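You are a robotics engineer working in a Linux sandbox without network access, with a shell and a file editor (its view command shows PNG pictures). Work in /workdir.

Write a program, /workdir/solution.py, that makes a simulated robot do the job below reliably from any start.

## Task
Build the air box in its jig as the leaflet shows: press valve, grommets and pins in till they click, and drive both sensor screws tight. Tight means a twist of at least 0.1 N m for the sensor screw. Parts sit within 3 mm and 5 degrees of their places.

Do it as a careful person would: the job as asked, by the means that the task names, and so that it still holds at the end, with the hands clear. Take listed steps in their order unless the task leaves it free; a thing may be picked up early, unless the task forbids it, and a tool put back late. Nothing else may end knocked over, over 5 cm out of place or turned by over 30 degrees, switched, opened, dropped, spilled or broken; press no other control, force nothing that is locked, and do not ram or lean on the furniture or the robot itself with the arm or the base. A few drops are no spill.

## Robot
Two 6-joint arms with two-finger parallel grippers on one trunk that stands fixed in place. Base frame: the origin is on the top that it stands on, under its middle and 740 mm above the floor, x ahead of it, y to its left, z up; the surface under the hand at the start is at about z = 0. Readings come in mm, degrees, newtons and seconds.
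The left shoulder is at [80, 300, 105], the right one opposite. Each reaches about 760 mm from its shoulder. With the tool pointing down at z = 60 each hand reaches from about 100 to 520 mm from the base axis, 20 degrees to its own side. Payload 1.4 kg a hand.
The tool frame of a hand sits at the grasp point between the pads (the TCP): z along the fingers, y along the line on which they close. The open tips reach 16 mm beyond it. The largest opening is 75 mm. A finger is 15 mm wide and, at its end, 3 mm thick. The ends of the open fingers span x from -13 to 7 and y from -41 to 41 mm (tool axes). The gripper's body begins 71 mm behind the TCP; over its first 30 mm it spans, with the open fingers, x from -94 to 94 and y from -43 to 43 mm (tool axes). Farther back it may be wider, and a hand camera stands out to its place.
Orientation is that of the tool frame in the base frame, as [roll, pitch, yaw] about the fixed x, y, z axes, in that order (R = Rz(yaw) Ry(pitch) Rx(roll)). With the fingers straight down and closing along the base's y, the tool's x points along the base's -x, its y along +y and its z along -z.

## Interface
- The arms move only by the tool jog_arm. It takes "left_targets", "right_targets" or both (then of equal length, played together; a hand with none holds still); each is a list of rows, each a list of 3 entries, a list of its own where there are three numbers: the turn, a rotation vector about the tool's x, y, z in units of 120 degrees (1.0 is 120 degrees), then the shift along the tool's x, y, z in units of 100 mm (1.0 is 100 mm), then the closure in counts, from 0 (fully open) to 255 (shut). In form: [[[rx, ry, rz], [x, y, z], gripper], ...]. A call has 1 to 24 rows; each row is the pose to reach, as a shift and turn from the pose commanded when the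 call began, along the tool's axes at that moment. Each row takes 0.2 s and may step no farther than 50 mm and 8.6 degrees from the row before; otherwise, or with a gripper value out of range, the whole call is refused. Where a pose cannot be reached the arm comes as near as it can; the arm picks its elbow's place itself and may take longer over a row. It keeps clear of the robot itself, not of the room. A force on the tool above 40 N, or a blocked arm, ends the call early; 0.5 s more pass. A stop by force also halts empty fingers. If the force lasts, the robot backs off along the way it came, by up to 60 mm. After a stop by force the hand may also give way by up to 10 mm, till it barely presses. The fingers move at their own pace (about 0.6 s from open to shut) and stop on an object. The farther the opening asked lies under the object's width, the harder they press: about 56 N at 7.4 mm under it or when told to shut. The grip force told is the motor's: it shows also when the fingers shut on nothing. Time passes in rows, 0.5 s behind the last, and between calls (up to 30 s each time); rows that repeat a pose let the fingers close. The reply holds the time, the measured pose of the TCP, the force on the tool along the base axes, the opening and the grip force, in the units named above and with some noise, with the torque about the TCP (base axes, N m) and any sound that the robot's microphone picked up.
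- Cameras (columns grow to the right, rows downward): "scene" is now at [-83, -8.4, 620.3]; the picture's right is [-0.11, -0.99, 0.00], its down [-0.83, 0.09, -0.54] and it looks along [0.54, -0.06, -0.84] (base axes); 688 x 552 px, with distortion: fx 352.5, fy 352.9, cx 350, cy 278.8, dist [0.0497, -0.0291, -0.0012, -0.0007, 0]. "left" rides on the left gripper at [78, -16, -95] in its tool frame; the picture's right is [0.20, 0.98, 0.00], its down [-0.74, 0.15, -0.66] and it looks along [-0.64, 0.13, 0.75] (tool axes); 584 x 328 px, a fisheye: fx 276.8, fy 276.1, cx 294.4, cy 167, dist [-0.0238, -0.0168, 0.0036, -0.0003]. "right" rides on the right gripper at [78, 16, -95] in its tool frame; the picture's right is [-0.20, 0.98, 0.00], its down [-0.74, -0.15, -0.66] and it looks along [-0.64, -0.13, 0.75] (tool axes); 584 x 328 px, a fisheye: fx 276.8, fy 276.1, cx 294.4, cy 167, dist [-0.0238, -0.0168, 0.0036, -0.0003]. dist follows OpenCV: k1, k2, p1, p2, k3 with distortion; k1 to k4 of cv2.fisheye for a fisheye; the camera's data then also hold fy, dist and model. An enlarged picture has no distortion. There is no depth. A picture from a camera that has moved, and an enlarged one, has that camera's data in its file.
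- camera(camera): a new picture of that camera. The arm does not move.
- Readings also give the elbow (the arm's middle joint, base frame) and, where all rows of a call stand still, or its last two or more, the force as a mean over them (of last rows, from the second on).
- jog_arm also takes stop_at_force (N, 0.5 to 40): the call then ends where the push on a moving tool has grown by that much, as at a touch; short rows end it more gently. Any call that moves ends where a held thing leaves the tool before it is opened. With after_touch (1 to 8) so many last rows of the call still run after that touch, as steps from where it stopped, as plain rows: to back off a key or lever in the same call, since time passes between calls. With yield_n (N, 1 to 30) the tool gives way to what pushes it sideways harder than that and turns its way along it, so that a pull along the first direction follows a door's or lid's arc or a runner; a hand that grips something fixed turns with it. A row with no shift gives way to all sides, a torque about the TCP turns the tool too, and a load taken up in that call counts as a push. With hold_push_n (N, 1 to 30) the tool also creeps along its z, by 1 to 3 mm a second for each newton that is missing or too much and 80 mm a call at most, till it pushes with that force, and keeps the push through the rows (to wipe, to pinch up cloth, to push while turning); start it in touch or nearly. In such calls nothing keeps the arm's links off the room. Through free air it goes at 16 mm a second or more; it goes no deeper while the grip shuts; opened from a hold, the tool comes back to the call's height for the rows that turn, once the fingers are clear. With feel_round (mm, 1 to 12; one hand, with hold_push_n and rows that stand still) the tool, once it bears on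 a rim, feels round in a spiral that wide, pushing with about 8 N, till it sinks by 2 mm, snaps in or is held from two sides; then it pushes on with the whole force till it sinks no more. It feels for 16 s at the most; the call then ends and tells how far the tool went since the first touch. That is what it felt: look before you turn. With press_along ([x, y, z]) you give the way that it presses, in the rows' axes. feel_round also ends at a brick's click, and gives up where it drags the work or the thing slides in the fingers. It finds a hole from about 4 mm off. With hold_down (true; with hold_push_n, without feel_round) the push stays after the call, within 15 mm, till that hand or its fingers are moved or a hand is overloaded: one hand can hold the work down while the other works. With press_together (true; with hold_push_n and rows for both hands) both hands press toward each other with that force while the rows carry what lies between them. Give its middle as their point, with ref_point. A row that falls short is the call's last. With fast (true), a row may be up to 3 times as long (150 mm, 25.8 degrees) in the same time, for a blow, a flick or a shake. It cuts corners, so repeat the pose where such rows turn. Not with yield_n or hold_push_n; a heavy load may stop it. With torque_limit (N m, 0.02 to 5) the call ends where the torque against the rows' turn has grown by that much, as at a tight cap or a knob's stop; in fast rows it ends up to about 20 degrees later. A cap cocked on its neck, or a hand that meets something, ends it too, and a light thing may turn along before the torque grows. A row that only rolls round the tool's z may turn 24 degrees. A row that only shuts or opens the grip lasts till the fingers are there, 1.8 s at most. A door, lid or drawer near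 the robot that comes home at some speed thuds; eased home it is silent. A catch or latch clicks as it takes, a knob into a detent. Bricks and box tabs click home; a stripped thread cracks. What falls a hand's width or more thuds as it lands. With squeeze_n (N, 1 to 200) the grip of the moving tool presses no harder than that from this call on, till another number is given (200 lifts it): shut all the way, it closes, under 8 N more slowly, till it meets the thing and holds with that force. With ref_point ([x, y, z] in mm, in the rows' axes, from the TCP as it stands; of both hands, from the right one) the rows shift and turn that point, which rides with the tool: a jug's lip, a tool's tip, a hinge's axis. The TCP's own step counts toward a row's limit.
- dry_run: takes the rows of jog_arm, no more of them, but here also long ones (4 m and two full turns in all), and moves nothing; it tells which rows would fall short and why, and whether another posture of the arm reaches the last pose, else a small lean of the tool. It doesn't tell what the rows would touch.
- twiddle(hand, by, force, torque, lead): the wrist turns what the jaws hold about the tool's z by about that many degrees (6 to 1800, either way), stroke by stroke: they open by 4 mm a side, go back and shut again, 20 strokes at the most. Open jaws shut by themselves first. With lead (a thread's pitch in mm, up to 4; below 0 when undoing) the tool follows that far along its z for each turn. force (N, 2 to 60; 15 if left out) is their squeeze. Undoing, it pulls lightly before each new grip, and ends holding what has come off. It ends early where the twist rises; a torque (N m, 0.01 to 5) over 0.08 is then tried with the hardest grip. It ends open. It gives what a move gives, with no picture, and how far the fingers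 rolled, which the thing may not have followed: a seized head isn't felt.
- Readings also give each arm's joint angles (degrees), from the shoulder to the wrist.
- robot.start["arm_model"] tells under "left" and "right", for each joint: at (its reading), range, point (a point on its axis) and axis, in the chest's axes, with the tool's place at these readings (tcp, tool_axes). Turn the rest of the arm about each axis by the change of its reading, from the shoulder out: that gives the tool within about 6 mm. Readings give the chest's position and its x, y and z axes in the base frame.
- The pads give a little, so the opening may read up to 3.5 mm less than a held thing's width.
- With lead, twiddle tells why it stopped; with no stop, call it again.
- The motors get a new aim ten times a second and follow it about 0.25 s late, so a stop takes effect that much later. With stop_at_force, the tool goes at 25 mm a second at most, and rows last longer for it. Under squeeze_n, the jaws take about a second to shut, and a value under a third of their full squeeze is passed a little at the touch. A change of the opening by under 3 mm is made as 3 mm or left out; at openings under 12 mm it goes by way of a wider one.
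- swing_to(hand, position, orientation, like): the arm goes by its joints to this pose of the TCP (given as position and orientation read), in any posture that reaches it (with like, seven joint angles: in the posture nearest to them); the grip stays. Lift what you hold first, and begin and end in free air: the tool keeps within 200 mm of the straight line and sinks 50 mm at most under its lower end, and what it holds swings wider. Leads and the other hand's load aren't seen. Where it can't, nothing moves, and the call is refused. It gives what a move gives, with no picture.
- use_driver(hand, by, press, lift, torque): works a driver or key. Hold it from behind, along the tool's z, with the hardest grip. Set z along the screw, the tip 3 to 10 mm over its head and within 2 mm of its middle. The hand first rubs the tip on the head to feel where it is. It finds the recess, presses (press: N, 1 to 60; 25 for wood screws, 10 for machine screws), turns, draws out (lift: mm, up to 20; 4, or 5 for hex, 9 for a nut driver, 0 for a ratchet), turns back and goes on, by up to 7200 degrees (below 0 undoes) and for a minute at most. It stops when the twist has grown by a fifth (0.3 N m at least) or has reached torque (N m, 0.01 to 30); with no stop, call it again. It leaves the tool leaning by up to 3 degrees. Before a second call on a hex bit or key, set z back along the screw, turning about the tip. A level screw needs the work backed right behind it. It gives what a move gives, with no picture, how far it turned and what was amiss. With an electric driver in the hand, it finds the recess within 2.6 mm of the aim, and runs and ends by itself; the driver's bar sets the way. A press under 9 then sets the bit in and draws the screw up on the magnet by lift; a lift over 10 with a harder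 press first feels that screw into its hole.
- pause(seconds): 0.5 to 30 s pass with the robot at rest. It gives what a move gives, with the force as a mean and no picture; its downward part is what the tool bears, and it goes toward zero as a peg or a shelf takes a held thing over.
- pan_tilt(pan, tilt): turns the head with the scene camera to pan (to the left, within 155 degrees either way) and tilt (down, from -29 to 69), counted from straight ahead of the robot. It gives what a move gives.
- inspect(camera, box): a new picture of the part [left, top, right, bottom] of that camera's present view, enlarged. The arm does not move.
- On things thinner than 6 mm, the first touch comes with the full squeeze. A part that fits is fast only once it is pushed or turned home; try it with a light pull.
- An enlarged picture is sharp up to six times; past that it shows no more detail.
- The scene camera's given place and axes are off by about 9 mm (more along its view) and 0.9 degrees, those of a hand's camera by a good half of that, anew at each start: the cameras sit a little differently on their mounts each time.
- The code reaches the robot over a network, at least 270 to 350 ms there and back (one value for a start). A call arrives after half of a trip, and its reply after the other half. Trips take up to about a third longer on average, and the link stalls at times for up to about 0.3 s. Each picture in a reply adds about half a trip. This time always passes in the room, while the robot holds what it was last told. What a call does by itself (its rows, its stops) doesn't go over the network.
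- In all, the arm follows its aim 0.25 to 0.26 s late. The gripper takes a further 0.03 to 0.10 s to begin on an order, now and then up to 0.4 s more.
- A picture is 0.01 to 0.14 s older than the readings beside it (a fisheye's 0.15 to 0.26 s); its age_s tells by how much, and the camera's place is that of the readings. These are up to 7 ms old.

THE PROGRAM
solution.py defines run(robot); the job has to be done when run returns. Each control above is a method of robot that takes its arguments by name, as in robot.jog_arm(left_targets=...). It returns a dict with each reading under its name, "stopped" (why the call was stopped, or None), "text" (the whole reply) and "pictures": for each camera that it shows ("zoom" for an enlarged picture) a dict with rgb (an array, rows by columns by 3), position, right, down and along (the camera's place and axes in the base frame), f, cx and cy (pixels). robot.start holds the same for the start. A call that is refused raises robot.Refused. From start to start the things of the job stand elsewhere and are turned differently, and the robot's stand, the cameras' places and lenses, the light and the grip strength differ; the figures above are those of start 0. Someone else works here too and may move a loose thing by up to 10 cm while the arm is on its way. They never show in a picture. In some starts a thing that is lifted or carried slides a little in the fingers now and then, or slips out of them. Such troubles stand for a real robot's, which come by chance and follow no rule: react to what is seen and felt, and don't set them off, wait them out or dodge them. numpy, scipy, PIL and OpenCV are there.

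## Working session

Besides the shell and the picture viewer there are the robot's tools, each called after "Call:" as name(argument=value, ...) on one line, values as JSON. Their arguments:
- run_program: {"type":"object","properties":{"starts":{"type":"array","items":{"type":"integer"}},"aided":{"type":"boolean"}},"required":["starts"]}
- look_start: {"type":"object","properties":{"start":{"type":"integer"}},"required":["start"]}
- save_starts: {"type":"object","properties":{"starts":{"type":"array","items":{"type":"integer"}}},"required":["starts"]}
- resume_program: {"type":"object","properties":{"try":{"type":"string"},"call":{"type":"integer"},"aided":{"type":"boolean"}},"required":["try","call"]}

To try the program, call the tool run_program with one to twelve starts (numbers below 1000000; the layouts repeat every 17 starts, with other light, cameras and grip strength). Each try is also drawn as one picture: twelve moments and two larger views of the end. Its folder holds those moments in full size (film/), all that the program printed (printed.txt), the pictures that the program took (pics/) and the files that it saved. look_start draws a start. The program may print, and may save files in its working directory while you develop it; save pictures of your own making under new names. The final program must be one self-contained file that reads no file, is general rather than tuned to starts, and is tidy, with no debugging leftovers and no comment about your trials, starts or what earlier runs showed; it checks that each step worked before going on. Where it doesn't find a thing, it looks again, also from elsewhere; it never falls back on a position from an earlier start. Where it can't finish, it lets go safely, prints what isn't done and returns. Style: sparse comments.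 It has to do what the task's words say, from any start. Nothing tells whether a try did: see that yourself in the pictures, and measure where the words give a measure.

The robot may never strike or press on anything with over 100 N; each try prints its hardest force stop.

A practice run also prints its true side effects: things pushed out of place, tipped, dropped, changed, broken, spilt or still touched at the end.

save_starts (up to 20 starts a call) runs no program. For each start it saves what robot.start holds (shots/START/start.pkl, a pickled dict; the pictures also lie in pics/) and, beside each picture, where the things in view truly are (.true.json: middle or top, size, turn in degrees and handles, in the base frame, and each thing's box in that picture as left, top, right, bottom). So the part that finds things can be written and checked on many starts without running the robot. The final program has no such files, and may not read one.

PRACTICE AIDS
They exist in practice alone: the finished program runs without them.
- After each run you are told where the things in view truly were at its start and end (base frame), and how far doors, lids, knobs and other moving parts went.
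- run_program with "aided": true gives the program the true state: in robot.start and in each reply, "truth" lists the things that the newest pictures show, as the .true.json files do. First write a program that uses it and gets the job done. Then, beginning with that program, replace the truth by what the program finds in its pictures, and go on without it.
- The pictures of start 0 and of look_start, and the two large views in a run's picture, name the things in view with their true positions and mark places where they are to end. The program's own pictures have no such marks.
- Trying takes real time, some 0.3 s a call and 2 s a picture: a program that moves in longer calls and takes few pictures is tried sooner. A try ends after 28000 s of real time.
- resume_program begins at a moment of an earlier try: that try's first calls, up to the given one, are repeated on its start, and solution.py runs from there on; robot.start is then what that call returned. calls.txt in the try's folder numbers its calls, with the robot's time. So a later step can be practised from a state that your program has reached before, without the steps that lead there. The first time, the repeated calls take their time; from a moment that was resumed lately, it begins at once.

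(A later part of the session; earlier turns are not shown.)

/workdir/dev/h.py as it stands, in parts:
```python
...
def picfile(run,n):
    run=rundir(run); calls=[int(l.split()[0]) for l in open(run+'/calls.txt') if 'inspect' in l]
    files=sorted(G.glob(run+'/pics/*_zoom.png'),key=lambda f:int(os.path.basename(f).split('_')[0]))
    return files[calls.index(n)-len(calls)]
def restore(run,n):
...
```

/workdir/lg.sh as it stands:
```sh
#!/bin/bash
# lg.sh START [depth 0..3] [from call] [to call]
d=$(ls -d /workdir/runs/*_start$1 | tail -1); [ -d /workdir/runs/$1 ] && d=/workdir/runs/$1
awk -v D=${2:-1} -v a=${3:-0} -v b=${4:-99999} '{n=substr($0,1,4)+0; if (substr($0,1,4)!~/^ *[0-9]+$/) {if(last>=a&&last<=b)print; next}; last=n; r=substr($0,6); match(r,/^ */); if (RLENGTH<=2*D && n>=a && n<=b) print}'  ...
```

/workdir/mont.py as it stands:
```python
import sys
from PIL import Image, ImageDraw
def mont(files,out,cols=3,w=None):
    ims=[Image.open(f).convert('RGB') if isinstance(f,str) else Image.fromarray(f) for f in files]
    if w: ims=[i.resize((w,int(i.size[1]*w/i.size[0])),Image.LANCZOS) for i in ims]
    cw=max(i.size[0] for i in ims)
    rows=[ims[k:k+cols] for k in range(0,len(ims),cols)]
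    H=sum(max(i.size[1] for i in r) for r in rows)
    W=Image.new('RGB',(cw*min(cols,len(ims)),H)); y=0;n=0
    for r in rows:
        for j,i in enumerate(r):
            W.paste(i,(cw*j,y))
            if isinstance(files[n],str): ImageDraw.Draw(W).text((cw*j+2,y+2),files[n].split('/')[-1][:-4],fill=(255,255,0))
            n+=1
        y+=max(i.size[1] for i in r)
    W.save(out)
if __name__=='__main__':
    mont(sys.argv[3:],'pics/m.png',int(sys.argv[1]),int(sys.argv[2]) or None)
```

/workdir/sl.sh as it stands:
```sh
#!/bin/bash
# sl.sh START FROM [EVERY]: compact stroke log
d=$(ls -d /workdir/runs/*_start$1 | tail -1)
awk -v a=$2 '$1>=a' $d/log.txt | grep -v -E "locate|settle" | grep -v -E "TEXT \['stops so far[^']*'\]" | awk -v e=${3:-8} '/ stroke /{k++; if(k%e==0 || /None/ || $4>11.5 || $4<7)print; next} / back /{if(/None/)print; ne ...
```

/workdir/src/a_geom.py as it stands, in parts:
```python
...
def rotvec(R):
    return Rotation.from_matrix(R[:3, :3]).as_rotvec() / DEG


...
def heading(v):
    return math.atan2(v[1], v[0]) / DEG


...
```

```bash
cd /workdir; ./sl.sh 153 357 8 | head -60; ./sl.sh 160 409 8 | head -60
```

```text
 357 gauge screw True [-0.1 -0.0 -0.6 -0.2 -0.6 0.0] sup 0.89 TRUE-est [-1.4 -0.1 0.5] tilt 0/1
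 357 STEP 15 tighten a screw robot 756s real 844s cpu 115s mem 298
 361 gauge screw True [-0.1 0.1 -0.1 0.3 -0.3 -0.0] sup 0.86 TRUE-est [-0.7 -0.2 0.3] tilt 0/0
 365 turn_screw left h 6.89 strokes 39 window 28 push 5 lean 12
 394 stroke w 9.50 M 0.02 err [1.4 2.6 -1.7] tip [-61.6 4.5 3.1] [144.0, 145.0] True
 410 stroke w 9.50 M 0.09 err [1.4 3.2 -2.1] tip [-62.5 4.2 2.0] [144.0, 145.0] True
 426 stroke w 9.50 M 0.05 err [1.7 2.9 -1.6] tip [-61.6 4.5 1.6] [143.0, 145.0] True
 442 stroke w 9.50 M 0.06 err [1.0 2.2 -0.9] tip [-60.6 3.8 2.5] [143.0, 145.0] True
 459 turn_screw -> False
 463 gauge screw True [0.0 0.2 -3.0 -0.5 -0.3 0.0] sup 0.95 TRUE-est [0.3 -0.2 -0.2] tilt 0/1
 463 turn_screw left h 4.02 strokes 47 window 56 push 5 lean -55
 475 stroke w 9.50 M 0.08 err [1.0 1.3 1.0] tip [-55.2 1.3 1.7] [142.0] True
 491 stroke w 9.50 M 0.12 err [-0.3 1.4 4.1] tip [-54.2 2.0 1.9] [141.0] True
 495 TEXT ['stopped in row 8 (left hand): the held thing left the tool; the commanded pose is now the measured one'] stopped in row 8 (left hand): the held thing left the tool; the commanded
 495 stroke w 0.00 M -0.06 err [6.2 -1.6 4.4] tip [-51.8 8.0 1.8] [141.0] None
 498 stroke w 0.00 M 0.06 err [7.0 1.8 1.9] tip [-56.0 9.5 -1.2] [141.0] True
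 500 stroke w 0.00 M 0.07 err [10.6 0.7 2.0] tip [-53.1 9.1 -1.9] [141.0] True
 503 turn_screw -> False
 507 gauge screw True [0.3 0.3 -4.2 -1.0 0.3 -0.0] sup 0.91 TRUE-est [-4.1 -0.1 -0.1] tilt 0/1
 511 turn_screw right h 2.83 strokes 41 window 52 push 5 lean -7
 532 stroke w 9.50 M 0.11 err [3.9 2.2 3.8] tip [-53.2 1.3 1.5] [141.0, 145.0] True
 548 stroke w 8.80 M 0.07 err [2.8 2.0 4.3] tip [-51.8 0.5 2.0] [140.0, 145.0] True
 550 TEXT ['stops so far: 1, the hardest at 40 N', 'stopped in row 8 (right hand): the force on the tool passed its limit at 40 N (the readings are from after the stop); the commanded pose i
 550 stroke w 8.80 M -0.07 err [0.4 4.9 4.2] tip [-54.8 1.4 2.0] [140.0, 145.0] None
 555 stroke w 0.00 M 0.06 err [-2.8 5.0 3.6] tip [-54.5 -5.1 0.5] [140.0, 145.0] True
 557 stroke w 0.00 M 0.08 err [-4.0 1.4 4.1] tip [-50.9 -6.3 0.4] [140.0, 145.0] True
 559 stroke w 0.00 M 0.10 err [-4.2 -0.2 4.7] tip [-50.6 -6.5 0.2] [140.0, 145.0] True
 562 turn_screw -> False
 566 gauge screw True [0.2 -0.3 -5.3 0.5 -0.2 0.0] sup 0.92 TRUE-est [0.4 0.3 0.2] tilt 0/0
 566 turn_screw right h 1.73 strokes 39 window 44 push 5 lean -7
 580 stroke w 8.80 M 0.06 err [-0.1 2.6 1.7] tip [-51.9 0.2 1.4] [139.0, 145.0] True
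 590 TEXT ['stops so far: 1, the hardest at 40 N', 'stopped in row 11 (right hand): the held thing left the tool; the commanded pose is now the measured one'] stopped in row 11 (right hand):
 590 stroke w 0.00 M -0.07 err [5.8 4.7 2.1] tip [-53.4 7.2 0.6] [139.0, 145.0] None
 593 stroke w 0.00 M 0.04 err [6.4 3.6 2.5] tip [-52.6 7.7 0.2] [139.0, 145.0] True
 595 stroke w 0.00 M 0.10 err [7.5 2.8 3.3] tip [-51.8 5.3 0.2] [139.0, 145.0] True
 598 turn_screw -> False
 602 gauge screw True [-0.2 0.4 -6.5 0.1 -0.3 0.0] sup 0.91 TRUE-est [-4.0 0.9 0.3] tilt 0/0
 606 turn_screw left h 0.46 strokes 23 window 48 push 5 lean -55
 620 TEXT ['stops so far: 1, the hardest at 40 N', 'stopped in row 10 (left hand): the held thing left the tool; the commanded pose is now the measured one'] stopped in row 10 (left hand): t
 620 stroke w 0.00 M 0.01 err [12.5 3.8 -1.9] tip [-57.2 9.4 -1.8] [139.0] None
 623 stroke w 0.00 M 0.10 err [12.2 2.3 -0.0] tip [-55.7 9.5 -1.3] [139.0] True
 625 stroke w 0.00 M 0.07 err [12.0 2.1 2.0] tip [-55.2 9.3 -1.2] [139.0] True
 628 turn_screw -> False
 632 gauge screw True [0.0 0.1 -6.8 -1.0 0.0 -0.0] sup 0.90 TRUE-est [-4.0 0.1 0.6] tilt 0/1
 636 turn_screw right h 0.16 strokes 20 window 48 push 5 lean -7
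 651 stroke w 0.00 M 0.05 err [2.2 6.3 1.4] tip [-57.7 -0.4 1.2] [139.0, 145.0] True
 653 stroke w 0.00 M 0.06 err [-3.0 1.7 2.9] tip [-52.3 -4.4 1.5] [139.0, 145.0] True
 655 stroke w 0.00 M 0.05 err [-4.9 -0.6 2.9] tip [-48.9 -6.2 0.7] [139.0, 145.0] True
 658 turn_screw -> False
 662 gauge screw True [0.0 -0.1 -6.1 0.1 -0.3 -0.0] sup 0.94 TRUE-est [0.5 -0.0 0.0] tilt 0/0
 662 turn_screw right h 0.90 strokes 27 window 48 push 5 lean -7
 672 stroke w 0.00 M 0.06 err [7.1 5.5 1.0] tip [-56.6 5.9 1.2] [139.0, 145.0] True
 674 stroke w 0.00 M 0.05 err [6.5 2.3 0.8] tip [-51.5 6.5 0.3] [139.0, 145.0] True
 676 stroke w 0.00 M 0.08 err [7.9 2.9 2.1] tip [-52.0 5.4 0.1] [139.0, 145.0] True
 679 turn_screw -> False
 683 gauge screw True [-0.1 0.3 -4.3 0.0 0.0 -0.0] sup 0.70 TRUE-est [-3.9 -0.1 -2.0] tilt 0/0
 687 turn_screw left h 2.69 strokes 120 window 24 push 5 lean 12
 699 TEXT ['stops so far: 1, the hardest at 40 N', 'stopped in row 4 (left hand): the held thing left the tool; the commanded pose is now the measured one'] stopped in row 4 (left hand): the
 699 stroke w 0.00 M -0.08 err [-0.2 -0.4 3.6] tip [-59.3 2.5 4.5] [139.0, 145.0] None
 704 stroke w 0.00 M 0.05 err [0.8 -0.1 5.2] tip [-58.4 3.3 4.5] [139.0, 145.0] True
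 409 gauge screw True [-0.1 0.4 1.1 -0.5 -0.0 0.0] sup 0.85 TRUE-est [1.1 1.8 -1.3] tilt 0/0
 409 STEP 15 tighten a screw robot 893s real 1049s cpu 118s mem 332
 413 gauge screw True [-0.2 0.2 -0.1 0.1 -0.2 -0.0] sup 0.79 TRUE-est [0.1 0.6 0.0] tilt 0/0
 417 turn_screw left h 6.94 strokes 19 window 48 push 5 lean -55
 446 stroke w 9.50 M 0.07 err [-0.9 0.9 -5.5] tip [-53.3 0.6 -0.3] [144.0, 145.0] True
 462 stroke w 9.50 M 0.09 err [-0.6 -0.0 -4.9] tip [-53.0 1.0 -0.5] [143.0, 145.0] True
 471 turn_screw -> False
 475 gauge screw True [-0.5 -0.0 -2.6 -1.3 -0.3 0.0] sup 0.86 TRUE-est [-0.8 -2.1 0.5] tilt 0/1
 479 turn_screw right h 4.38 strokes 68 window 44 push 5 lean -7
 499 stroke w 9.50 M 0.07 err [-0.7 0.9 0.4] tip [-50.6 0.0 2.4] [143.0, 145.0] True
 511 TEXT ['stops so far: 1, the hardest at 40 N', 'stopped in row 11 (right hand): the force on the tool passed its limit at 40 N (the readings are from after the stop); the commanded pose 
 511 stroke w 9.50 M 0.00 err [-1.4 3.1 1.3] tip [-53.2 -0.7 1.7] [142.0, 145.0] None
 516 stroke w 9.20 M 0.09 err [0.7 4.2 2.8] tip [-53.3 1.2 1.4] [141.0, 145.0] True
 518 stroke w 0.00 M 0.09 err [3.3 8.6 3.4] tip [-57.7 3.8 1.4] [141.0, 145.0] True
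 520 stroke w 0.00 M 0.02 err [1.2 9.1 3.7] tip [-58.2 1.4 0.9] [141.0, 145.0] True
 522 stroke w 0.00 M 0.06 err [2.3 9.1 4.3] tip [-58.2 2.3 0.8] [141.0, 145.0] True
 525 turn_screw -> False
 529 gauge screw True [-0.1 -0.1 -3.9 0.5 -0.4 -0.0] sup 0.82 TRUE-est [-0.7 -0.5 -0.1] tilt 0/1
 533 turn_screw left h 3.13 strokes 49 window 48 push 5 lean -55
 553 stroke w 9.50 M 0.11 err [-0.0 -1.2 3.1] tip [-53.0 1.2 0.9] [141.0, 145.0] True
 569 stroke w 8.80 M 0.08 err [0.5 -0.7 3.1] tip [-54.5 1.8 0.9] [140.0, 145.0] True
 581 TEXT ['stops so far: 1, the hardest at 40 N', 'stopped in row 11 (left hand): the held thing left the tool; the commanded pose is now the measured one'] stopped in row 11 (left hand): t
 581 stroke w 0.00 M -0.02 err [4.2 1.5 3.0] tip [-56.7 5.5 0.7] [139.0, 145.0] None
 584 TEXT ['stops so far: 1, the hardest at 40 N', 'stopped in row 11 (left hand): the held thing left the tool; the commanded pose is now the measured one'] stopped in row 11 (left hand): t
 584 stroke w 0.00 M 0.00 err [6.0 -2.8 3.7] tip [-52.3 7.3 0.8] [139.0, 145.0] None
 587 stroke w 0.00 M 0.12 err [9.6 0.6 0.8] tip [-55.4 10.9 -2.8] [139.0, 145.0] True
 590 turn_screw -> False
 594 gauge screw True [-0.1 0.1 -6.4 -1.1 0.0 -0.0] sup 0.87 TRUE-est [-3.7 -1.1 0.5] tilt 0/1
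 594 turn_screw left h 0.57 strokes 24 window 48 push 5 lean -55
 605 TEXT ['stops so far: 1, the hardest at 40 N', 'stopped in row 8 (left hand): the held thing left the tool; the commanded pose is now the measured one'] stopped in row 8 (left hand): the
 605 stroke w 0.00 M -0.09 err [10.3 -2.5 2.3] tip [-50.3 6.6 1.8] [139.0, 145.0] None
 608 stroke w 0.00 M 0.09 err [10.4 0.7 -0.2] tip [-52.9 8.9 -2.2] [139.0, 145.0] True
 610 stroke w 0.00 M 0.09 err [13.6 -0.7 0.9] tip [-50.8 8.0 -2.9] [139.0, 145.0] True
 613 turn_screw -> False
 617 gauge screw True [0.2 0.2 -6.1 -1.3 0.0 -0.0] sup 0.90 TRUE-est [-3.8 -1.0 0.2] tilt 0/1
 621 turn_screw right h 0.86 strokes 27 window 48 push 5 lean -7
 636 TEXT ['stops so far: 1, the hardest at 40 N', 'stopped in row 7 (right hand): the held thing left the tool; the commanded pose is now the measured one'] stopped in row 7 (right hand): t
 636 stroke w 0.00 M -0.06 err [4.3 7.5 2.6] tip [-58.7 3.5 2.6] [139.0, 145.0] None
 641 stroke w 0.00 M 0.05 err [5.4 7.5 3.4] tip [-58.2 4.3 1.3] [139.0, 145.0] True
 643 stroke w 0.00 M 0.09 err [7.8 7.4 4.4] tip [-57.0 6.5 1.0] [139.0, 145.0] True
 644 TEXT ['stops so far: 2, the hardest at 40 N', 'stopped in row 2 (right hand): the force on the tool passed its limit at 40 N (the readings are from after the stop); the commanded pose i
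 644 back w 16.00 M 0.02 err [11.2 7.2 6.2] tip [-56.9 7.8 2.3] [139.0, 145.0] None
 646 stroke w 0.00 M 0.03 err [7.6 6.8 5.6] tip [-56.5 6.8 1.9] [139.0, 145.0] True
 649 turn_screw -> False
 653 gauge screw True [-0.0 -0.0 -5.7 0.4 -0.3 -0.0] sup 0.88 TRUE-est [-0.1 -0.8 -0.3] tilt 0/0
 653 turn_screw right h 1.34 strokes 32 window 48 push 5 lean -7
 666 TEXT ['stops so far: 2, the hardest at 40 N', 'stopped in row 11 (right hand): the held thing left the tool; the commanded pose is now the measured one'] stopped in row 11 (right hand):
 666 stroke w 0.00 M -0.03 err [5.6 6.0 3.7] tip [-57.3 3.8 3.6] [139.0, 145.0] None
 669 stroke w 0.00 M 0.09 err [1.6 8.6 2.7] tip [-59.0 0.2 1.5] [139.0, 145.0] True
 671 stroke w 0.00 M 0.06 err [3.2 9.3 4.1] tip [-58.7 2.5 1.2] [139.0, 145.0] True
 674 turn_screw -> False
 678 gauge screw True [-0.1 0.2 -6.1 0.3 -0.4 -0.0] sup 0.87 TRUE-est [0.3 -0.8 -0.1] tilt 0/0
 678 turn_screw right h 0.89 strokes 31 window 44 push 5 lean -8
 698 turn_screw -> True
 702 gauge screw True [-6.0 -1.3 1.8 0.1 -29.6 -0.1] sup 0.73 TRUE-est [2.4 2.8 -8.6] tilt 0/30
 702 turn_screw right h 8.79 strokes 19 window 48 push 7 lean -7
 715 stroke w 0.00 M 0.04 err [-2.2 -2.9 -3.0] tip [-48.8 -4.3 3.3] [139.0, 145.0] True
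 717 stroke w 0.00 M 0.08 err [-0.5 -1.2 -2.5] tip [-51.9 -0.7 2.7] [139.0, 145.0] True
 719 stroke w 0.00 M 0.06 err [1.0 -2.8 -1.0] tip [-51.2 0.8 3.4] [139.0, 145.0] True
 722 turn_screw -> False
```

```bash
cd /workdir; ./lg.sh 156 2 150 335 | grep -v -E "grip|stir" | sed -E 's/  +/ /g' | cut -c1-150 | head -70
```

```text
 156 see pin [-2.3 0.4 0.1 -0.0 0.0 0.2] sup 0.85 TRUE-est [-0.7 -1.4 -0.1] tilt 90/90
 156 pick left housing k 45 at [458.9 609.3 34.0] tilt 0
 159 see housing [-0.4 0.3 0.3 -0.1 -0.0 0.2] sup 0.68 TRUE-est [-0.4 -0.6 0.7] tilt 0/0 dyaw -0
 159 way_in lean 15 aside 0.00 spare 16.00
 165 shut 3.60
 167 insert housing tilt 0
 173 feel_way 1 ray [0.2 -0.8 -0.6] lean 15
 178 cant [-2.9 0.5 14.1] [-0.2 -0.2 -0.3] TRUE-est [0.9 1.5 -1.3] tilt 2/0 dyaw 0
 180 felt [1.5 -0.9 13.6] P 0.00 err [0.6 0.8 1.4]
 184 cant [-3.0 1.5 15.6] [0.2 -0.2 -0.3] TRUE-est [0.4 1.1 -1.2] tilt 2/0 dyaw 0
 185 felt [0.0 -1.0 13.8] P 0.00 err [0.5 2.0 1.9]
 190 cant [14.7 8.8 16.6] [1.5 -3.5 -0.1] TRUE-est [-0.7 2.4 0.4] tilt 4/4 dyaw 0
 191 felt [16.5 5.9 15.0] P 0.00 err [0.2 1.9 1.7]
 196 cant [-3.2 -0.9 16.2] [-0.0 -0.0 0.3] TRUE-est [1.8 2.5 -1.6] tilt 2/0 dyaw -0
 197 felt [-1.7 -2.6 14.0] P 0.00 err [-0.8 0.6 1.7]
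 203 cant [-5.0 -4.2 16.3] [-0.4 0.1 0.3] TRUE-est [1.3 2.3 -1.8] tilt 2/0 dyaw -0
 204 felt [2.0 -1.0 13.5] P 0.00 err [-0.9 0.4 1.9]
 209 cant [-4.4 0.1 16.6] [-0.1 0.2 -0.4] TRUE-est [1.3 0.2 -1.1] tilt 2/0 dyaw 1
 211 felt [3.5 0.4 13.9] P 0.00 err [-0.6 -0.1 2.0]
 216 cant [-4.0 -5.4 16.0] [-0.9 -0.1 0.5] TRUE-est [1.1 2.0 -1.5] tilt 2/1 dyaw -0
 217 felt [-1.6 -3.4 14.5] P 0.00 err [-1.4 -0.8 1.8]
 223 cant [-4.4 -0.6 16.0] [-0.3 0.0 -0.1] TRUE-est [1.5 0.0 -1.6] tilt 2/0 dyaw 0
 224 felt [1.9 0.9 13.2] P 0.00 err [-2.4 2.5 2.5]
 224 feel_way -> False False
 228 feel_way 1.40 ray [0.2 -0.8 -0.6] lean 15
 234 cant [-3.5 -4.3 14.4] [-0.5 -0.1 0.3] TRUE-est [1.5 3.0 -1.6] tilt 2/0 dyaw -0
 235 felt [-2.0 -3.9 14.6] P 0.00 err [-0.2 -0.2 0.6]
 240 cant [-4.3 0.9 15.4] [0.2 0.1 -0.4] TRUE-est [1.9 0.9 -0.9] tilt 2/0 dyaw 0
 242 felt [3.4 -0.4 13.8] P 0.00 err [0.5 -0.3 1.4]
 246 cant [-4.0 -3.9 16.0] [-0.6 -0.0 0.2] TRUE-est [1.9 2.5 -1.7] tilt 2/1 dyaw -0
 247 felt [-2.0 -3.2 14.5] P 0.00 err [-0.4 -0.5 1.5]
 251 cant [-4.1 -4.9 16.0] [-0.7 -0.0 0.2] TRUE-est [1.6 2.7 -1.7] tilt 2/1 dyaw -0
 252 felt [-1.7 -3.5 14.2] P 0.00 err [-0.5 -0.8 1.5]
 257 cant [-4.3 0.1 16.3] [-0.0 0.0 -0.4] TRUE-est [1.6 0.8 -0.9] tilt 2/0 dyaw 0
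 259 felt [3.8 -1.3 13.9] P 0.00 err [-0.1 -1.3 1.6]
 265 cant [-4.4 -6.2 15.9] [-1.0 -0.2 0.2] TRUE-est [1.6 2.6 -1.5] tilt 2/1 dyaw -0
 266 felt [-1.9 -3.5 14.3] P 0.00 err [-0.8 -1.4 1.6]
 272 cant [-4.2 -6.9 16.2] [-1.3 -0.2 0.3] TRUE-est [1.4 2.9 -1.7] tilt 2/1 dyaw -0
 273 felt [-1.6 -4.5 14.0] P 0.00 err [-0.9 -1.8 1.7]
 277 cant [-4.5 -6.6 16.5] [-0.8 0.0 0.2] TRUE-est [1.6 2.9 -0.9] tilt 2/1 dyaw -0
 278 felt [2.0 -1.8 13.4] P 0.00 err [-1.0 -2.7 1.8]
 278 feel_way -> False False
 282 feel_way 1.80 ray [0.2 -0.8 -0.6] lean 15
 287 cant [-4.1 0.5 14.1] [-0.1 -0.1 -0.3] TRUE-est [1.2 1.5 -1.3] tilt 2/0 dyaw 0
 289 felt [-1.8 -1.2 13.2] P 0.01 err [-0.4 0.4 1.1]
 296 cant [-4.9 -5.8 15.3] [-0.9 -0.1 0.4] TRUE-est [1.6 3.3 -0.6] tilt 2/1 dyaw -0
 297 felt [1.4 -1.5 13.5] P 0.01 err [-0.2 1.4 2.1]
 302 cant [-5.3 -0.4 16.0] [-0.4 -0.1 -0.3] TRUE-est [1.5 0.8 -0.6] tilt 2/0 dyaw 0
 303 felt [-0.9 -0.5 14.0] P 0.01 err [-1.0 0.6 2.2]
 307 cant [-5.6 -6.8 16.2] [-1.1 -0.2 0.4] TRUE-est [1.2 3.1 -1.3] tilt 2/1 dyaw -0
 308 felt [-1.7 -3.8 13.8] P 0.00 err [-1.4 -0.5 2.3]
 312 cant [-5.7 -1.7 16.7] [-0.3 -0.1 -0.2] TRUE-est [1.2 0.7 -0.6] tilt 2/0 dyaw 0
 313 felt [-0.9 0.6 14.0] P 0.00 err [-1.3 -0.5 2.3]
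 317 cant [-6.1 -2.1 17.0] [-0.6 0.1 -0.3] TRUE-est [1.1 0.5 -0.9] tilt 2/1 dyaw 0
 318 felt [0.6 -0.4 13.8] P 0.00 err [-0.7 -0.6 2.3]
 323 cant [-6.2 -3.3 16.6] [-0.9 -0.1 -0.1] TRUE-est [1.3 0.6 -1.6] tilt 2/1 dyaw 0
 324 felt [-1.9 -0.3 14.2] P 0.00 err [-0.8 -1.0 2.2]
 329 cant [-5.9 -3.4 16.5] [-0.8 -0.1 -0.1] TRUE-est [1.1 0.6 -1.6] tilt 2/1 dyaw 0
 330 felt [-1.6 -0.3 14.3] P 0.00 err [-1.0 -1.4 2.1]
 330 feel_way -> False False
 331 !! Setback: the housing does not go in
 331 at persist fit insert
 331 recover
 333 set_down [459.9 609.5 -0.7] tilt 0
```

```bash
cd /workdir; cat src/c_models.py
```

```text
# ---------------------------------------------------------------- the parts

PLATES, LARGE = ('jig', 'rack', 'stand'), ('housing', 'filter', 'cover')
SMALL = ('sensor', 'grommet', 'valve', 'pin', 'screw')
COUNTS = dict(housing=1, filter=1, cover=1, sensor=1, grommet=3, valve=1, pin=4, screw=2)
EARS = [(-124, 0), (124, 38), (124, -38)]
LUGS = list(itertools.product((-60, 60), (-80, 80)))
BOSS = (-40, -14.6)
SCREW_HOLES = [(-53, 0), (-5, 0)]
SOCKET = (-32, 0)
RACK_HOLES = {'grommet': [(-90, 26), (-28, 26), (34, 26)], 'valve': [(90, 26)],
              'pin': [(x, -30) for x in (-75, -25, 25, 75)]}
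STAND_HOLES = {'sensor': [(-55, 30)], 'screw': [(-70, -32), (-25, -32)]}
TOPS = dict(housing=(0, 0, 4.4), filter=(0, 0, 57), cover=(-6, 0, 65), sensor=(0, 0, 23.7), grommet=(0, 0, 11.5),
            valve=(0, 0, 11), pin=(0, 0, 13), screw=(0, 0, 4.1))
FLANGE = 68.4

# The leaflet's steps: where a part ends on its host, how deep it goes in, how high it may stay once it has found its
# way, from how far aside it does, from how high it comes, and the push in N.
Seat = namedtuple('Seat', 'kind host at depth stop mouth lift push')
SEATS = [Seat('housing', 'jig', (0, 0, 12), 16, 5, 4, 30, 0),
         Seat('valve', 'housing', (*BOSS, 12), 7.2, 6.3, 1.6, 20, 30),
         *[Seat('grommet', 'housing', (*ear, 55), 11, 7.5, 1.7, 23, 30) for ear in EARS],
         Seat('filter', 'housing', (0, 0, 25.5), 30, 5, 2.3, 52, 0),
         Seat('cover', 'housing', (0, 0, 63), 7, 3.8, 2.2, 24, 0),
         *[Seat('pin', 'cover', (*lug, 13), 16, 12, 2.1, 26, 30) for lug in LUGS],
         Seat('sensor', 'cover', (*SOCKET, 65), 23.7, 4, 1.5, 32, 0),
         *[Seat('screw', 'cover', (*hole, 75.4), 7, 1.4, 1.4, 15, 0) for hole in SCREW_HOLES]]
BORES = {'grommet': 10.3, 'valve': 7.3, 'pin': 4.3, 'sensor': 7.3, 'screw': 2.7}


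def plate(x, y, top, inset, bolt, holes=()):
    s = Shape(2)
    s.box(-x, x, -y, y, 0, top)
    for a, b in itertools.product((-1, 1), repeat=2):
        for radius in (bolt, bolt / 2):
            s.ring((a * (x - inset), b * (y - inset), top), radius)
    for kind in holes:
        for hole in holes[kind]:
            s.ring((*hole, top), BORES[kind])
    return s


def jig_shape():
    s = plate(148.6, 88.6, 12, 8.6, 4)
    section = np.array([[0, 12], [12, 12], [12, 28], [4, 28], [0, 23]])
    blocks = [(turn, 61, x, 17) for turn in (0, 180) for x in (-53, 53)] + [(90, 91, 0, 18), (270, 91, 0, 18)]
    for turn, out, x, half in blocks:
        s.prism(*[np.c_[np.full(5, x + end), section + [out, 0]] @ rz(turn).T for end in (-half, half)])
    for ear in EARS:
        s.lathe((*ear, 0), [(13, 12), (13, 54)])
    return s


def stand_shape():
    s = plate(100, 55, 18, 7, 3, STAND_HOLES)
    s.lathe((60, 0, 0), [(11, 18), (11, 60)])
    s.block(38, 82, -22, 22, 60, 118, 12)  # the screwdriver's handle
    return s


def housing_shape():
    s = Shape(2)
    for x, y, z, r in ((98, 67.6, 69.5, 10), (98, 67.6, 51, 10), (95, 64, 69.5, 9), (95, 64, 55.5, 9),
                       (86, 56, 55.5, 6), (86, 56, 4.4, 6), (89.5, 61, 0, 10)):
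        s.loop(outline(-x, x, -y, y, z, r))
    for xi, yi, x, y, low, high in ((95, 64, 98, 67.6, 51, 69.5), (86, 56, 89.5, 61, 0, 55.5), (86, 56, 95, 64, 51, 55.5)):
        for a in (-1, 1):
            s.block(*sorted((a * xi, a * x)), 3 - y, y - 3, low, high)
            s.block(3 - x, x - 3, *sorted((a * yi, a * y)), low, high)
    s.block(-86, 86, -56, 56, 0, 4.4)
    for x, y in EARS:
        s.lathe((x, y, 0), [(17, 43), (17, 55)])
        s.ring((x, y, 55), 10)
        s.block(*sorted((.72 * x, .9 * x)), y - 10, y + 10, 43, 54)
    for lug in LUGS:
        s.lathe((*lug, 0), [(11, 58), (11, 70)])
        s.ring((*lug, 70), 4.9)
    s.lathe((*BOSS, 0), [(12, 4.4), (12, 12)])
    s.ring((*BOSS, 12), 7.3)
    s.lathe((0, 0, 29), [(19, 61), (19, 94)], rx(-90))
    s.ring((0, 94, 29), 15.7, rx(-90))
    return s


def filter_shape():
    s = Shape(2)
    s.box(-93, 93, -63, 63, 32, 38, 8.5)
    s.box(-83.5, 83.5, -52.5, 52.5, 0, 32)
    s.box(-25, 25, -6, 6, 38, 57)
    for a in (-1, 1):
        s.loop(outline(-77.4, 77.4, 5 * a, 50 * a, 38))
    return s


def cover_shape():
    s = Shape(2)
    s.box(-98, 98, -68, 68, 7, 11, 12.5)
    s.block(-93, 93, -63, 63, 0, 7, 8)
    s.solid(outline(-93, 93, -63, 63, 11, 8, 1), outline(-74, 74, -44, 44, 39, 8, 1))
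    s.loop(outline(-93, 93, -63, 63, 11, 8))
    for lug in LUGS:
        s.lathe((*lug, 0), [(11, 7), (11, 13)])
        s.ring((*lug, 13), 5.1)
    s.box(-63, 5, -18, 18, 39, 65)
    s.block(5, 28, -18, 18, 39, 56)
    s.loop(outline(SOCKET[0] - 7.5, SOCKET[0] + 7.5, -7.2, 7.2, 65))
    for hole in SCREW_HOLES:
        s.ring((*hole, 65), 2.9)
    s.lathe((54, 0, 0), [(22, 39), (22, 79)])
    s.ring((54, 0, 79), 17.6)
    return s


def sensor_shape():
    s = Shape(.8)
    s.box(-29, 35, -11, 11, 0, 3.4)
    for x, y in SCREW_HOLES:
        s.ring((x - SOCKET[0], y, 3.4), 3.6)
    shoulder, top = outline(-11.6, 11.6, -11, 11, 21.7, 2, 1), outline(-9.6, 9.6, -9, 9, 23.7, .1, 1)
    s.prism(shoulder - [0, 0, 17.3], shoulder)
    s.solid(shoulder, top)
    s.loop(top[::2])
    s.box(-6.1, 6.1, -23.5, -11, 9, 20.6)
    s.box(-6.9, 6.9, -6, 6, -23.7, 0)
    return s


def turned(profile, rings=None, bore=0):
    s = Shape(.8)
    s.lathe((0, 0, 0), profile, rings=rings)
    if bore:
        s.ring((0, 0, profile[-1][1]), bore)
    return s


def pole_shape():
    s = Shape(20)
    s.lathe((0, 0, 0), [(55, 0), (55, 16), (44, 16), (44, 60), (26, 60), (26, 160)])
    return s


def base_shape():
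    s = Shape(2)
    for radius, low, high in ((40, 0, 60), (52, 60, 140)):
        s.block(-radius, radius, -radius, radius, low, high, .58 * radius)
    for a in (-1, 1):
        s.edge((35.5 * a, -90, 2), (35.5 * a, -35, 2))
        for y in (-90, -50):
            s.ring((20 * a, y, 2), 2.7)
    s.edge((-25, -100, 2), (25, -100, 2))
    return s


SHAPES = {name: shape.done() for name, shape in dict(
    jig=jig_shape(), rack=plate(115, 55, 18, 7, 3, RACK_HOLES), stand=stand_shape(), pole=pole_shape(), base=base_shape(),
    housing=housing_shape(), filter=filter_shape(), cover=cover_shape(), sensor=sensor_shape(),
    valve=turned([(5.8, -7.2), (7, -6), (7, 0), (11, 0), (11, 9.6), (9.5, 11)], (0, 2, 3, 4, 5)),
    grommet=turned([(8.6, -11), (10, -9.6), (10, 0), (14.5, 0), (14.5, 10), (9, 10), (9, 11.5)], (0, 3, 4, 6), 3.1),
    pin=turned([(2.6, -16), (4, -14.6), (4, 0), (8, 0), (8, 11.8), (6.8, 13)], (0, 2, 3, 5)),
    screw=turned([(1.9, -14), (2.9, -13), (2.9, 0), (5.4, 0), (5.4, 3), (4.3, 4.1)], (0, 2, 3, 5))).items()}

# ---------------------------------------------------------------- the hand

# Sections of a finger as (z, back, front, thickness), from its tip up.
FINGER = np.array([[15.5, -4, 6.5, 2.8], [12, -7.5, 6.6, 3.3], [-12.3, -29, 7, 7.3], [-39, -55, 10, 16],
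                   [-60, -94, 12, 25]])


def fingers_shape(width):
    s = Shape(1)
    for side in (-1, 1):
        def place(points):
            return (np.array(points, float) + [0, width / 2, 0]) * [1, side, 1]

        sections = [place(outline(back, front, 0, thick, z)) for z, back, front, thick in FINGER]
        for low, high in zip(sections, sections[1:]):
            s.solid(low, high)
        for ends in (((6.6, 2.9, 14), (6.7, 7.25, -12.3)), ((6.5, .8, 15), (6.5, 2.2, 15)),
                     ((5.5, 0, 14.7), (-3.5, 0, 14.2)), ((-6.8, 0, 12.1), (-16.8, 0, 1.5))):
            s.edge(*place(ends))
    s.block(-94, 14, -75, 75, -95, -60)
    return s.done()
```

```bash
cd /workdir; ls runs/035_start156/ov | awk -F_ '$1>=165 && $1<=230' | tr '\n' ' '; cat ov.sh; ./lg.sh 156 3 164 182 | sed -E 's/  +/ /g' | cut -c1-150
```

```text
0167_l_look.jpg 0171_l_look.jpg 0173_l_look.jpg 0226_l_look.jpg 0228_l_look.jpg #!/bin/bash
# ov.sh START:CALL ... -> montage of overlays (raw picture if there is none)
cd /workdir; f=()
for a in "$@"; do r=${a%%:*}; n=${a##*:}; d=$(ls -d runs/*_start$r 2>/dev/null| tail -1); [ -d runs/$r ] && d=runs/$r
 g=$(ls $d/ov/$(printf %04d $n)_* 2>/dev/null | head -1); [ -z "$g" ] && g=$(cd dev; python -c "import h; print(h.picfile('$(basename $d)',$n))"); f+=($g); done
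python mont.py ${COLS:-3} ${W:-500} "${f[@]}"
 164 settle 0.91
 165 shut 3.60
 167 grip [0.0 0.0 0.0 0.0 0.0 0.0] sup 0.28 w 3.60 TRUE-est [-1.9 -0.9 -0.3] tilt 1/1 dyaw 1
 167 locate l [-0.5 0.5 0.1 -0.0 -0.0 0.1] rac0.89
 167 insert housing tilt 0
 171 grip [0.0 0.0 0.0 0.0 0.0 0.0] sup 0.27 w 3.60 TRUE-est [0.5 1.7 -0.6] tilt 2/1 dyaw 0
 171 locate l [1.4 -1.0 0.0 0.0 0.1 -0.0] sta0.83 fil0.76
 173 grip [0.0 0.0 0.0 0.0 0.0 0.0] sup 0.27 w 3.60 TRUE-est [0.0 3.2 -0.6] tilt 2/1 dyaw 0
 173 locate l [0.3 0.1 -0.1 0.0 0.0 -0.0] sta0.83 fil0.76
 173 feel_way 1 ray [0.2 -0.8 -0.6] lean 15
 175 settle 0.54
 178 cant [-2.9 0.5 14.1] [-0.2 -0.2 -0.3] TRUE-est [0.9 1.5 -1.3] tilt 2/0 dyaw 0
 179 stir [0.7 -0.5 13.3] [-0.3 -0.8 0.3] TRUE-est [-0.2 1.5 -0.5] tilt 2/1 dyaw 1
 180 stir [1.5 -0.9 13.0] [-0.2 -0.8 -0.0] TRUE-est [-0.1 2.9 -0.2] tilt 2/1 dyaw 0
 180 felt [1.5 -0.9 13.6] P 0.00 err [0.6 0.8 1.4]
 181 settle 0.77
```

```bash
cd /workdir; COLS=3 W=600 ./ov.sh 156:167 156:173 156:226; cp pics/m.png pics/m1.png; cd dev; python -c "
import h,cv2
a=[cv2.imread(h.picfile(156,n)) for n in (159,173,226)]
import numpy as np
cv2.imwrite('../pics/m2.png',np.vstack([cv2.resize(cv2.imread('../pics/m1.png'),(1752,584)),np.hstack(a)]))"
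```

```text
(no output)
```

View /workdir/pics/m2.png

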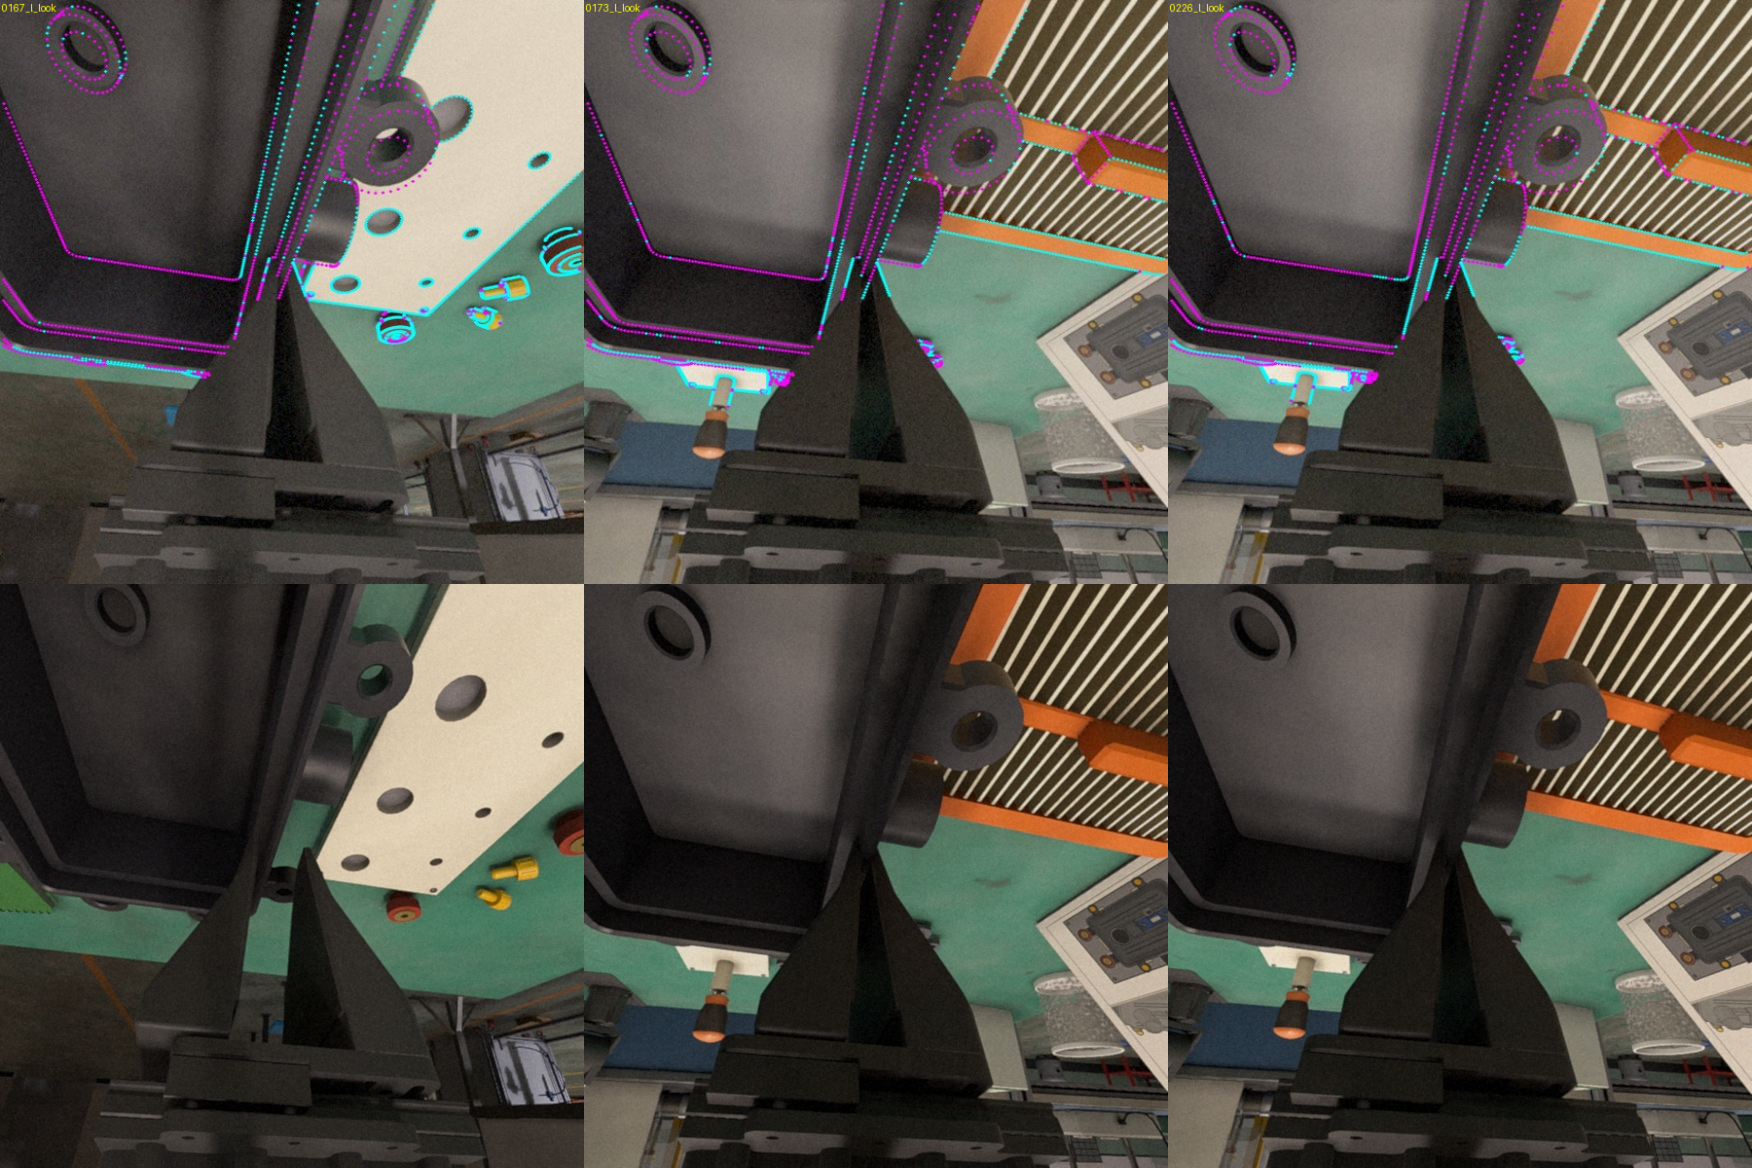

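```bash
cd /workdir/dev; cat q6.py; python - <<'F'
from h import *
for n in (159,173,226):
    h,v=restore(156,n)
    for t in h.bench.all('jig','stand','rack','filter','cover'):
        print(n,t.kind,t.T[:3,3].round(1),round(heading(t.T[:3,0]),2),rotvec(t.T[:3,:3]@rz(90)).round(2) if 'rotvec' in globals() else '',np.sqrt(np.diag(t.cov)).round(2))
    print([(t['name'],t['centre'],t['yaw']) for t in R_[0].truth][:20])
F
```

```text
import sys
from h import *
ims=[]
for a in sys.argv[1:]:
    s,n=map(int,a.split(':'))
    h,v=restore(s,n); part=h.held; others=h.around()
    between_pads, part.T = h.T @ pose(PAD, rx(-90)), h.T @ h.taken
    before, lever = part.T, carried(part.T[:3, 3] - apply(h.T, PAD))
    part.cov = lever @ spread((1.5, .7, 1.5, 1.5, 3, 1.5), h.T) @ lever.T
    print(a,'taken sup',v.support(part,others),tr(part))
    starts = [before] + best_of(search(v, part, others, 3, (-3, 0, 3), 2, between_pads), 2)
    sup=fit_best(v, part, others, starts, .005)
    print('  near',round(sup,2),fm(between(inv(h.T)@before,inv(h.T)@part.T)),tr(part))
    ims.append(overlay(v,[part],others,1.2))
    part.T=before
    res=[]
    for T in scattered(before,part.cov*2,20):
        part.T=T; refine([(v,part)],[part],others,(8,5,5,3,3,2,1.5,1),[before]); res.append((v.support(part,others)[0],part.T))
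    sup,part.T=max(res,key=lambda r:r[0])
    print('  multi',round(sup,2),fm(between(inv(h.T)@before,inv(h.T)@part.T)),tr(part))
cv2.imwrite('/workdir/pics/m.png',np.vstack([np.hstack(ims[i:i+2]) for i in range(0,len(ims),2)])[...,::-1])
159 jig [335.6 300.    0.2] -90.07 [ 0.06 -0.02 -0.07] [0.28 0.28 0.22 0.09 0.11 0.08]
159 rack [295.7 605.4  -0. ] -90.17 [ 0.11 -0.01 -0.17] [0.39 0.42 0.3  0.13 0.13 0.12]
159 stand [295.3  10.1   0. ] -90.01 [ 0.03 -0.06 -0.01] [0.35 0.36 0.29 0.14 0.14 0.13]
159 cover [454.5  -0.8  -0.5] -93.75 [-0.01 -0.12 -3.75] [0.45 0.44 0.37 0.17 0.21 0.18]
159 filter [516.7 337.5  -0. ] 177.64 [ -0.22   0.22 -92.36] [0.54 0.37 0.33 0.17 0.15 0.15]
[('compact housing', [458.0, 609.0, 35.0], 89.0), ('panel filter', [517.0, 338.0, 29.0], -2.0), ('compact cover', [454.0, -1.0, 39.0], -94.0), ('plug-in sensor', [179.0, 213.0, 24.0], 157.0), ('drain valve', [204.0, 68.0, 9.0], -79.0), ('mount grommet', [252.0, 752.0, 11.0], 124.0), ('mount grommet', [189.0, 635.0, 11.0], 139.0), ('mount grommet', [120.0, 442.0, 11.0], 22.0), ('locking pin', [183.0, 724.0, 8.0], -14.0), ('locking pin', [193.0, 687.0, 8.0], 35.0), ('locking pin', [137.0, 591.0, 8.0], 0.0), ('locking pin', [164.0, 533.0, 8.0], -45.0), ('sensor screw', [168.0, 50.0, 4.0], -116.0), ('sensor screw', [204.0, 162.0, 4.0], 132.0), ('notebook', [700.0, 800.0, 7.0], -81.0), ('leaflet', [737.0, 324.0, 133.0], -93.0)]
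173 jig [335.6 300.    0.2] -90.07 [ 0.06 -0.02 -0.07] [0.28 0.28 0.22 0.09 0.11 0.08]
173 rack [295.7 605.5  -0.1] -90.22 [ 0.14  0.05 -0.22] [0.36 0.38 0.29 0.12 0.13 0.11]
173 stand [295.3  10.1  -0. ] -90.0 [ 0.04 -0.05 -0.  ] [0.37 0.39 0.3  0.15 0.15 0.14]
173 cover [454.5  -0.8  -0.5] -93.75 [-0.01 -0.12 -3.75] [0.45 0.44 0.37 0.17 0.21 0.18]
173 filter [516.5 337.5   0.1] 177.57 [ -0.25   0.12 -92.43] [0.51 0.38 0.33 0.15 0.15 0.13]
[('compact housing', [339.0, 304.0, 68.0], -90.0), ('panel filter', [517.0, 338.0, 29.0], -2.0), ('compact cover', [454.0, -1.0, 39.0], -94.0), ('plug-in sensor', [179.0, 213.0, 24.0], 157.0), ('drain valve', [204.0, 68.0, 9.0], -79.0), ('mount grommet', [252.0, 752.0, 11.0], 124.0), ('mount grommet', [189.0, 635.0, 11.0], 139.0), ('mount grommet', [120.0, 442.0, 11.0], 22.0), ('locking pin', [183.0, 724.0, 8.0], -14.0), ('locking pin', [193.0, 687.0, 8.0], 35.0), ('locking pin', [137.0, 591.0, 8.0], 0.0), ('locking pin', [164.0, 533.0, 8.0], -45.0), ('sensor screw', [168.0, 50.0, 4.0], -116.0), ('sensor screw', [204.0, 162.0, 4.0], 132.0), ('leaflet', [737.0, 324.0, 133.0], -93.0), ('stubby screwdriver', [296.0, -55.0, 66.0], -87.0)]
226 jig [335.6 300.    0.2] -90.07 [ 0.06 -0.02 -0.07] [0.28 0.28 0.22 0.09 0.11 0.08]
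226 rack [295.7 605.5  -0.1] -90.22 [ 0.14  0.05 -0.22] [0.36 0.38 0.29 0.12 0.13 0.11]
226 stand [295.3  10.1   0.1] -90.0 [ 0.02 -0.02 -0.  ] [0.37 0.42 0.29 0.15 0.16 0.15]
226 cover [454.5  -0.8  -0.5] -93.75 [-0.01 -0.12 -3.75] [0.45 0.44 0.37 0.17 0.21 0.18]
226 filter [516.3 337.4   0.2] 177.56 [ -0.25   0.1  -92.44] [0.45 0.36 0.31 0.14 0.15 0.13]
[('compact housing', [342.0, 302.0, 70.0], -90.0), ('panel filter', [518.0, 338.0, 29.0], -2.0), ('compact cover', [454.0, -1.0, 39.0], -94.0), ('plug-in sensor', [179.0, 213.0, 24.0], 157.0), ('drain valve', [204.0, 68.0, 9.0], -79.0), ('mount grommet', [252.0, 752.0, 11.0], 124.0), ('mount grommet', [189.0, 635.0, 11.0], 139.0), ('mount grommet', [120.0, 442.0, 11.0], 22.0), ('locking pin', [183.0, 724.0, 8.0], -14.0), ('locking pin', [193.0, 687.0, 8.0], 35.0), ('locking pin', [137.0, 591.0, 8.0], 0.0), ('locking pin', [164.0, 533.0, 8.0], -45.0), ('sensor screw', [168.0, 50.0, 4.0], -116.0), ('sensor screw', [204.0, 162.0, 4.0], 132.0), ('leaflet', [737.0, 324.0, 133.0], -93.0), ('stubby screwdriver', [296.0, -55.0, 66.0], -87.0)]
```

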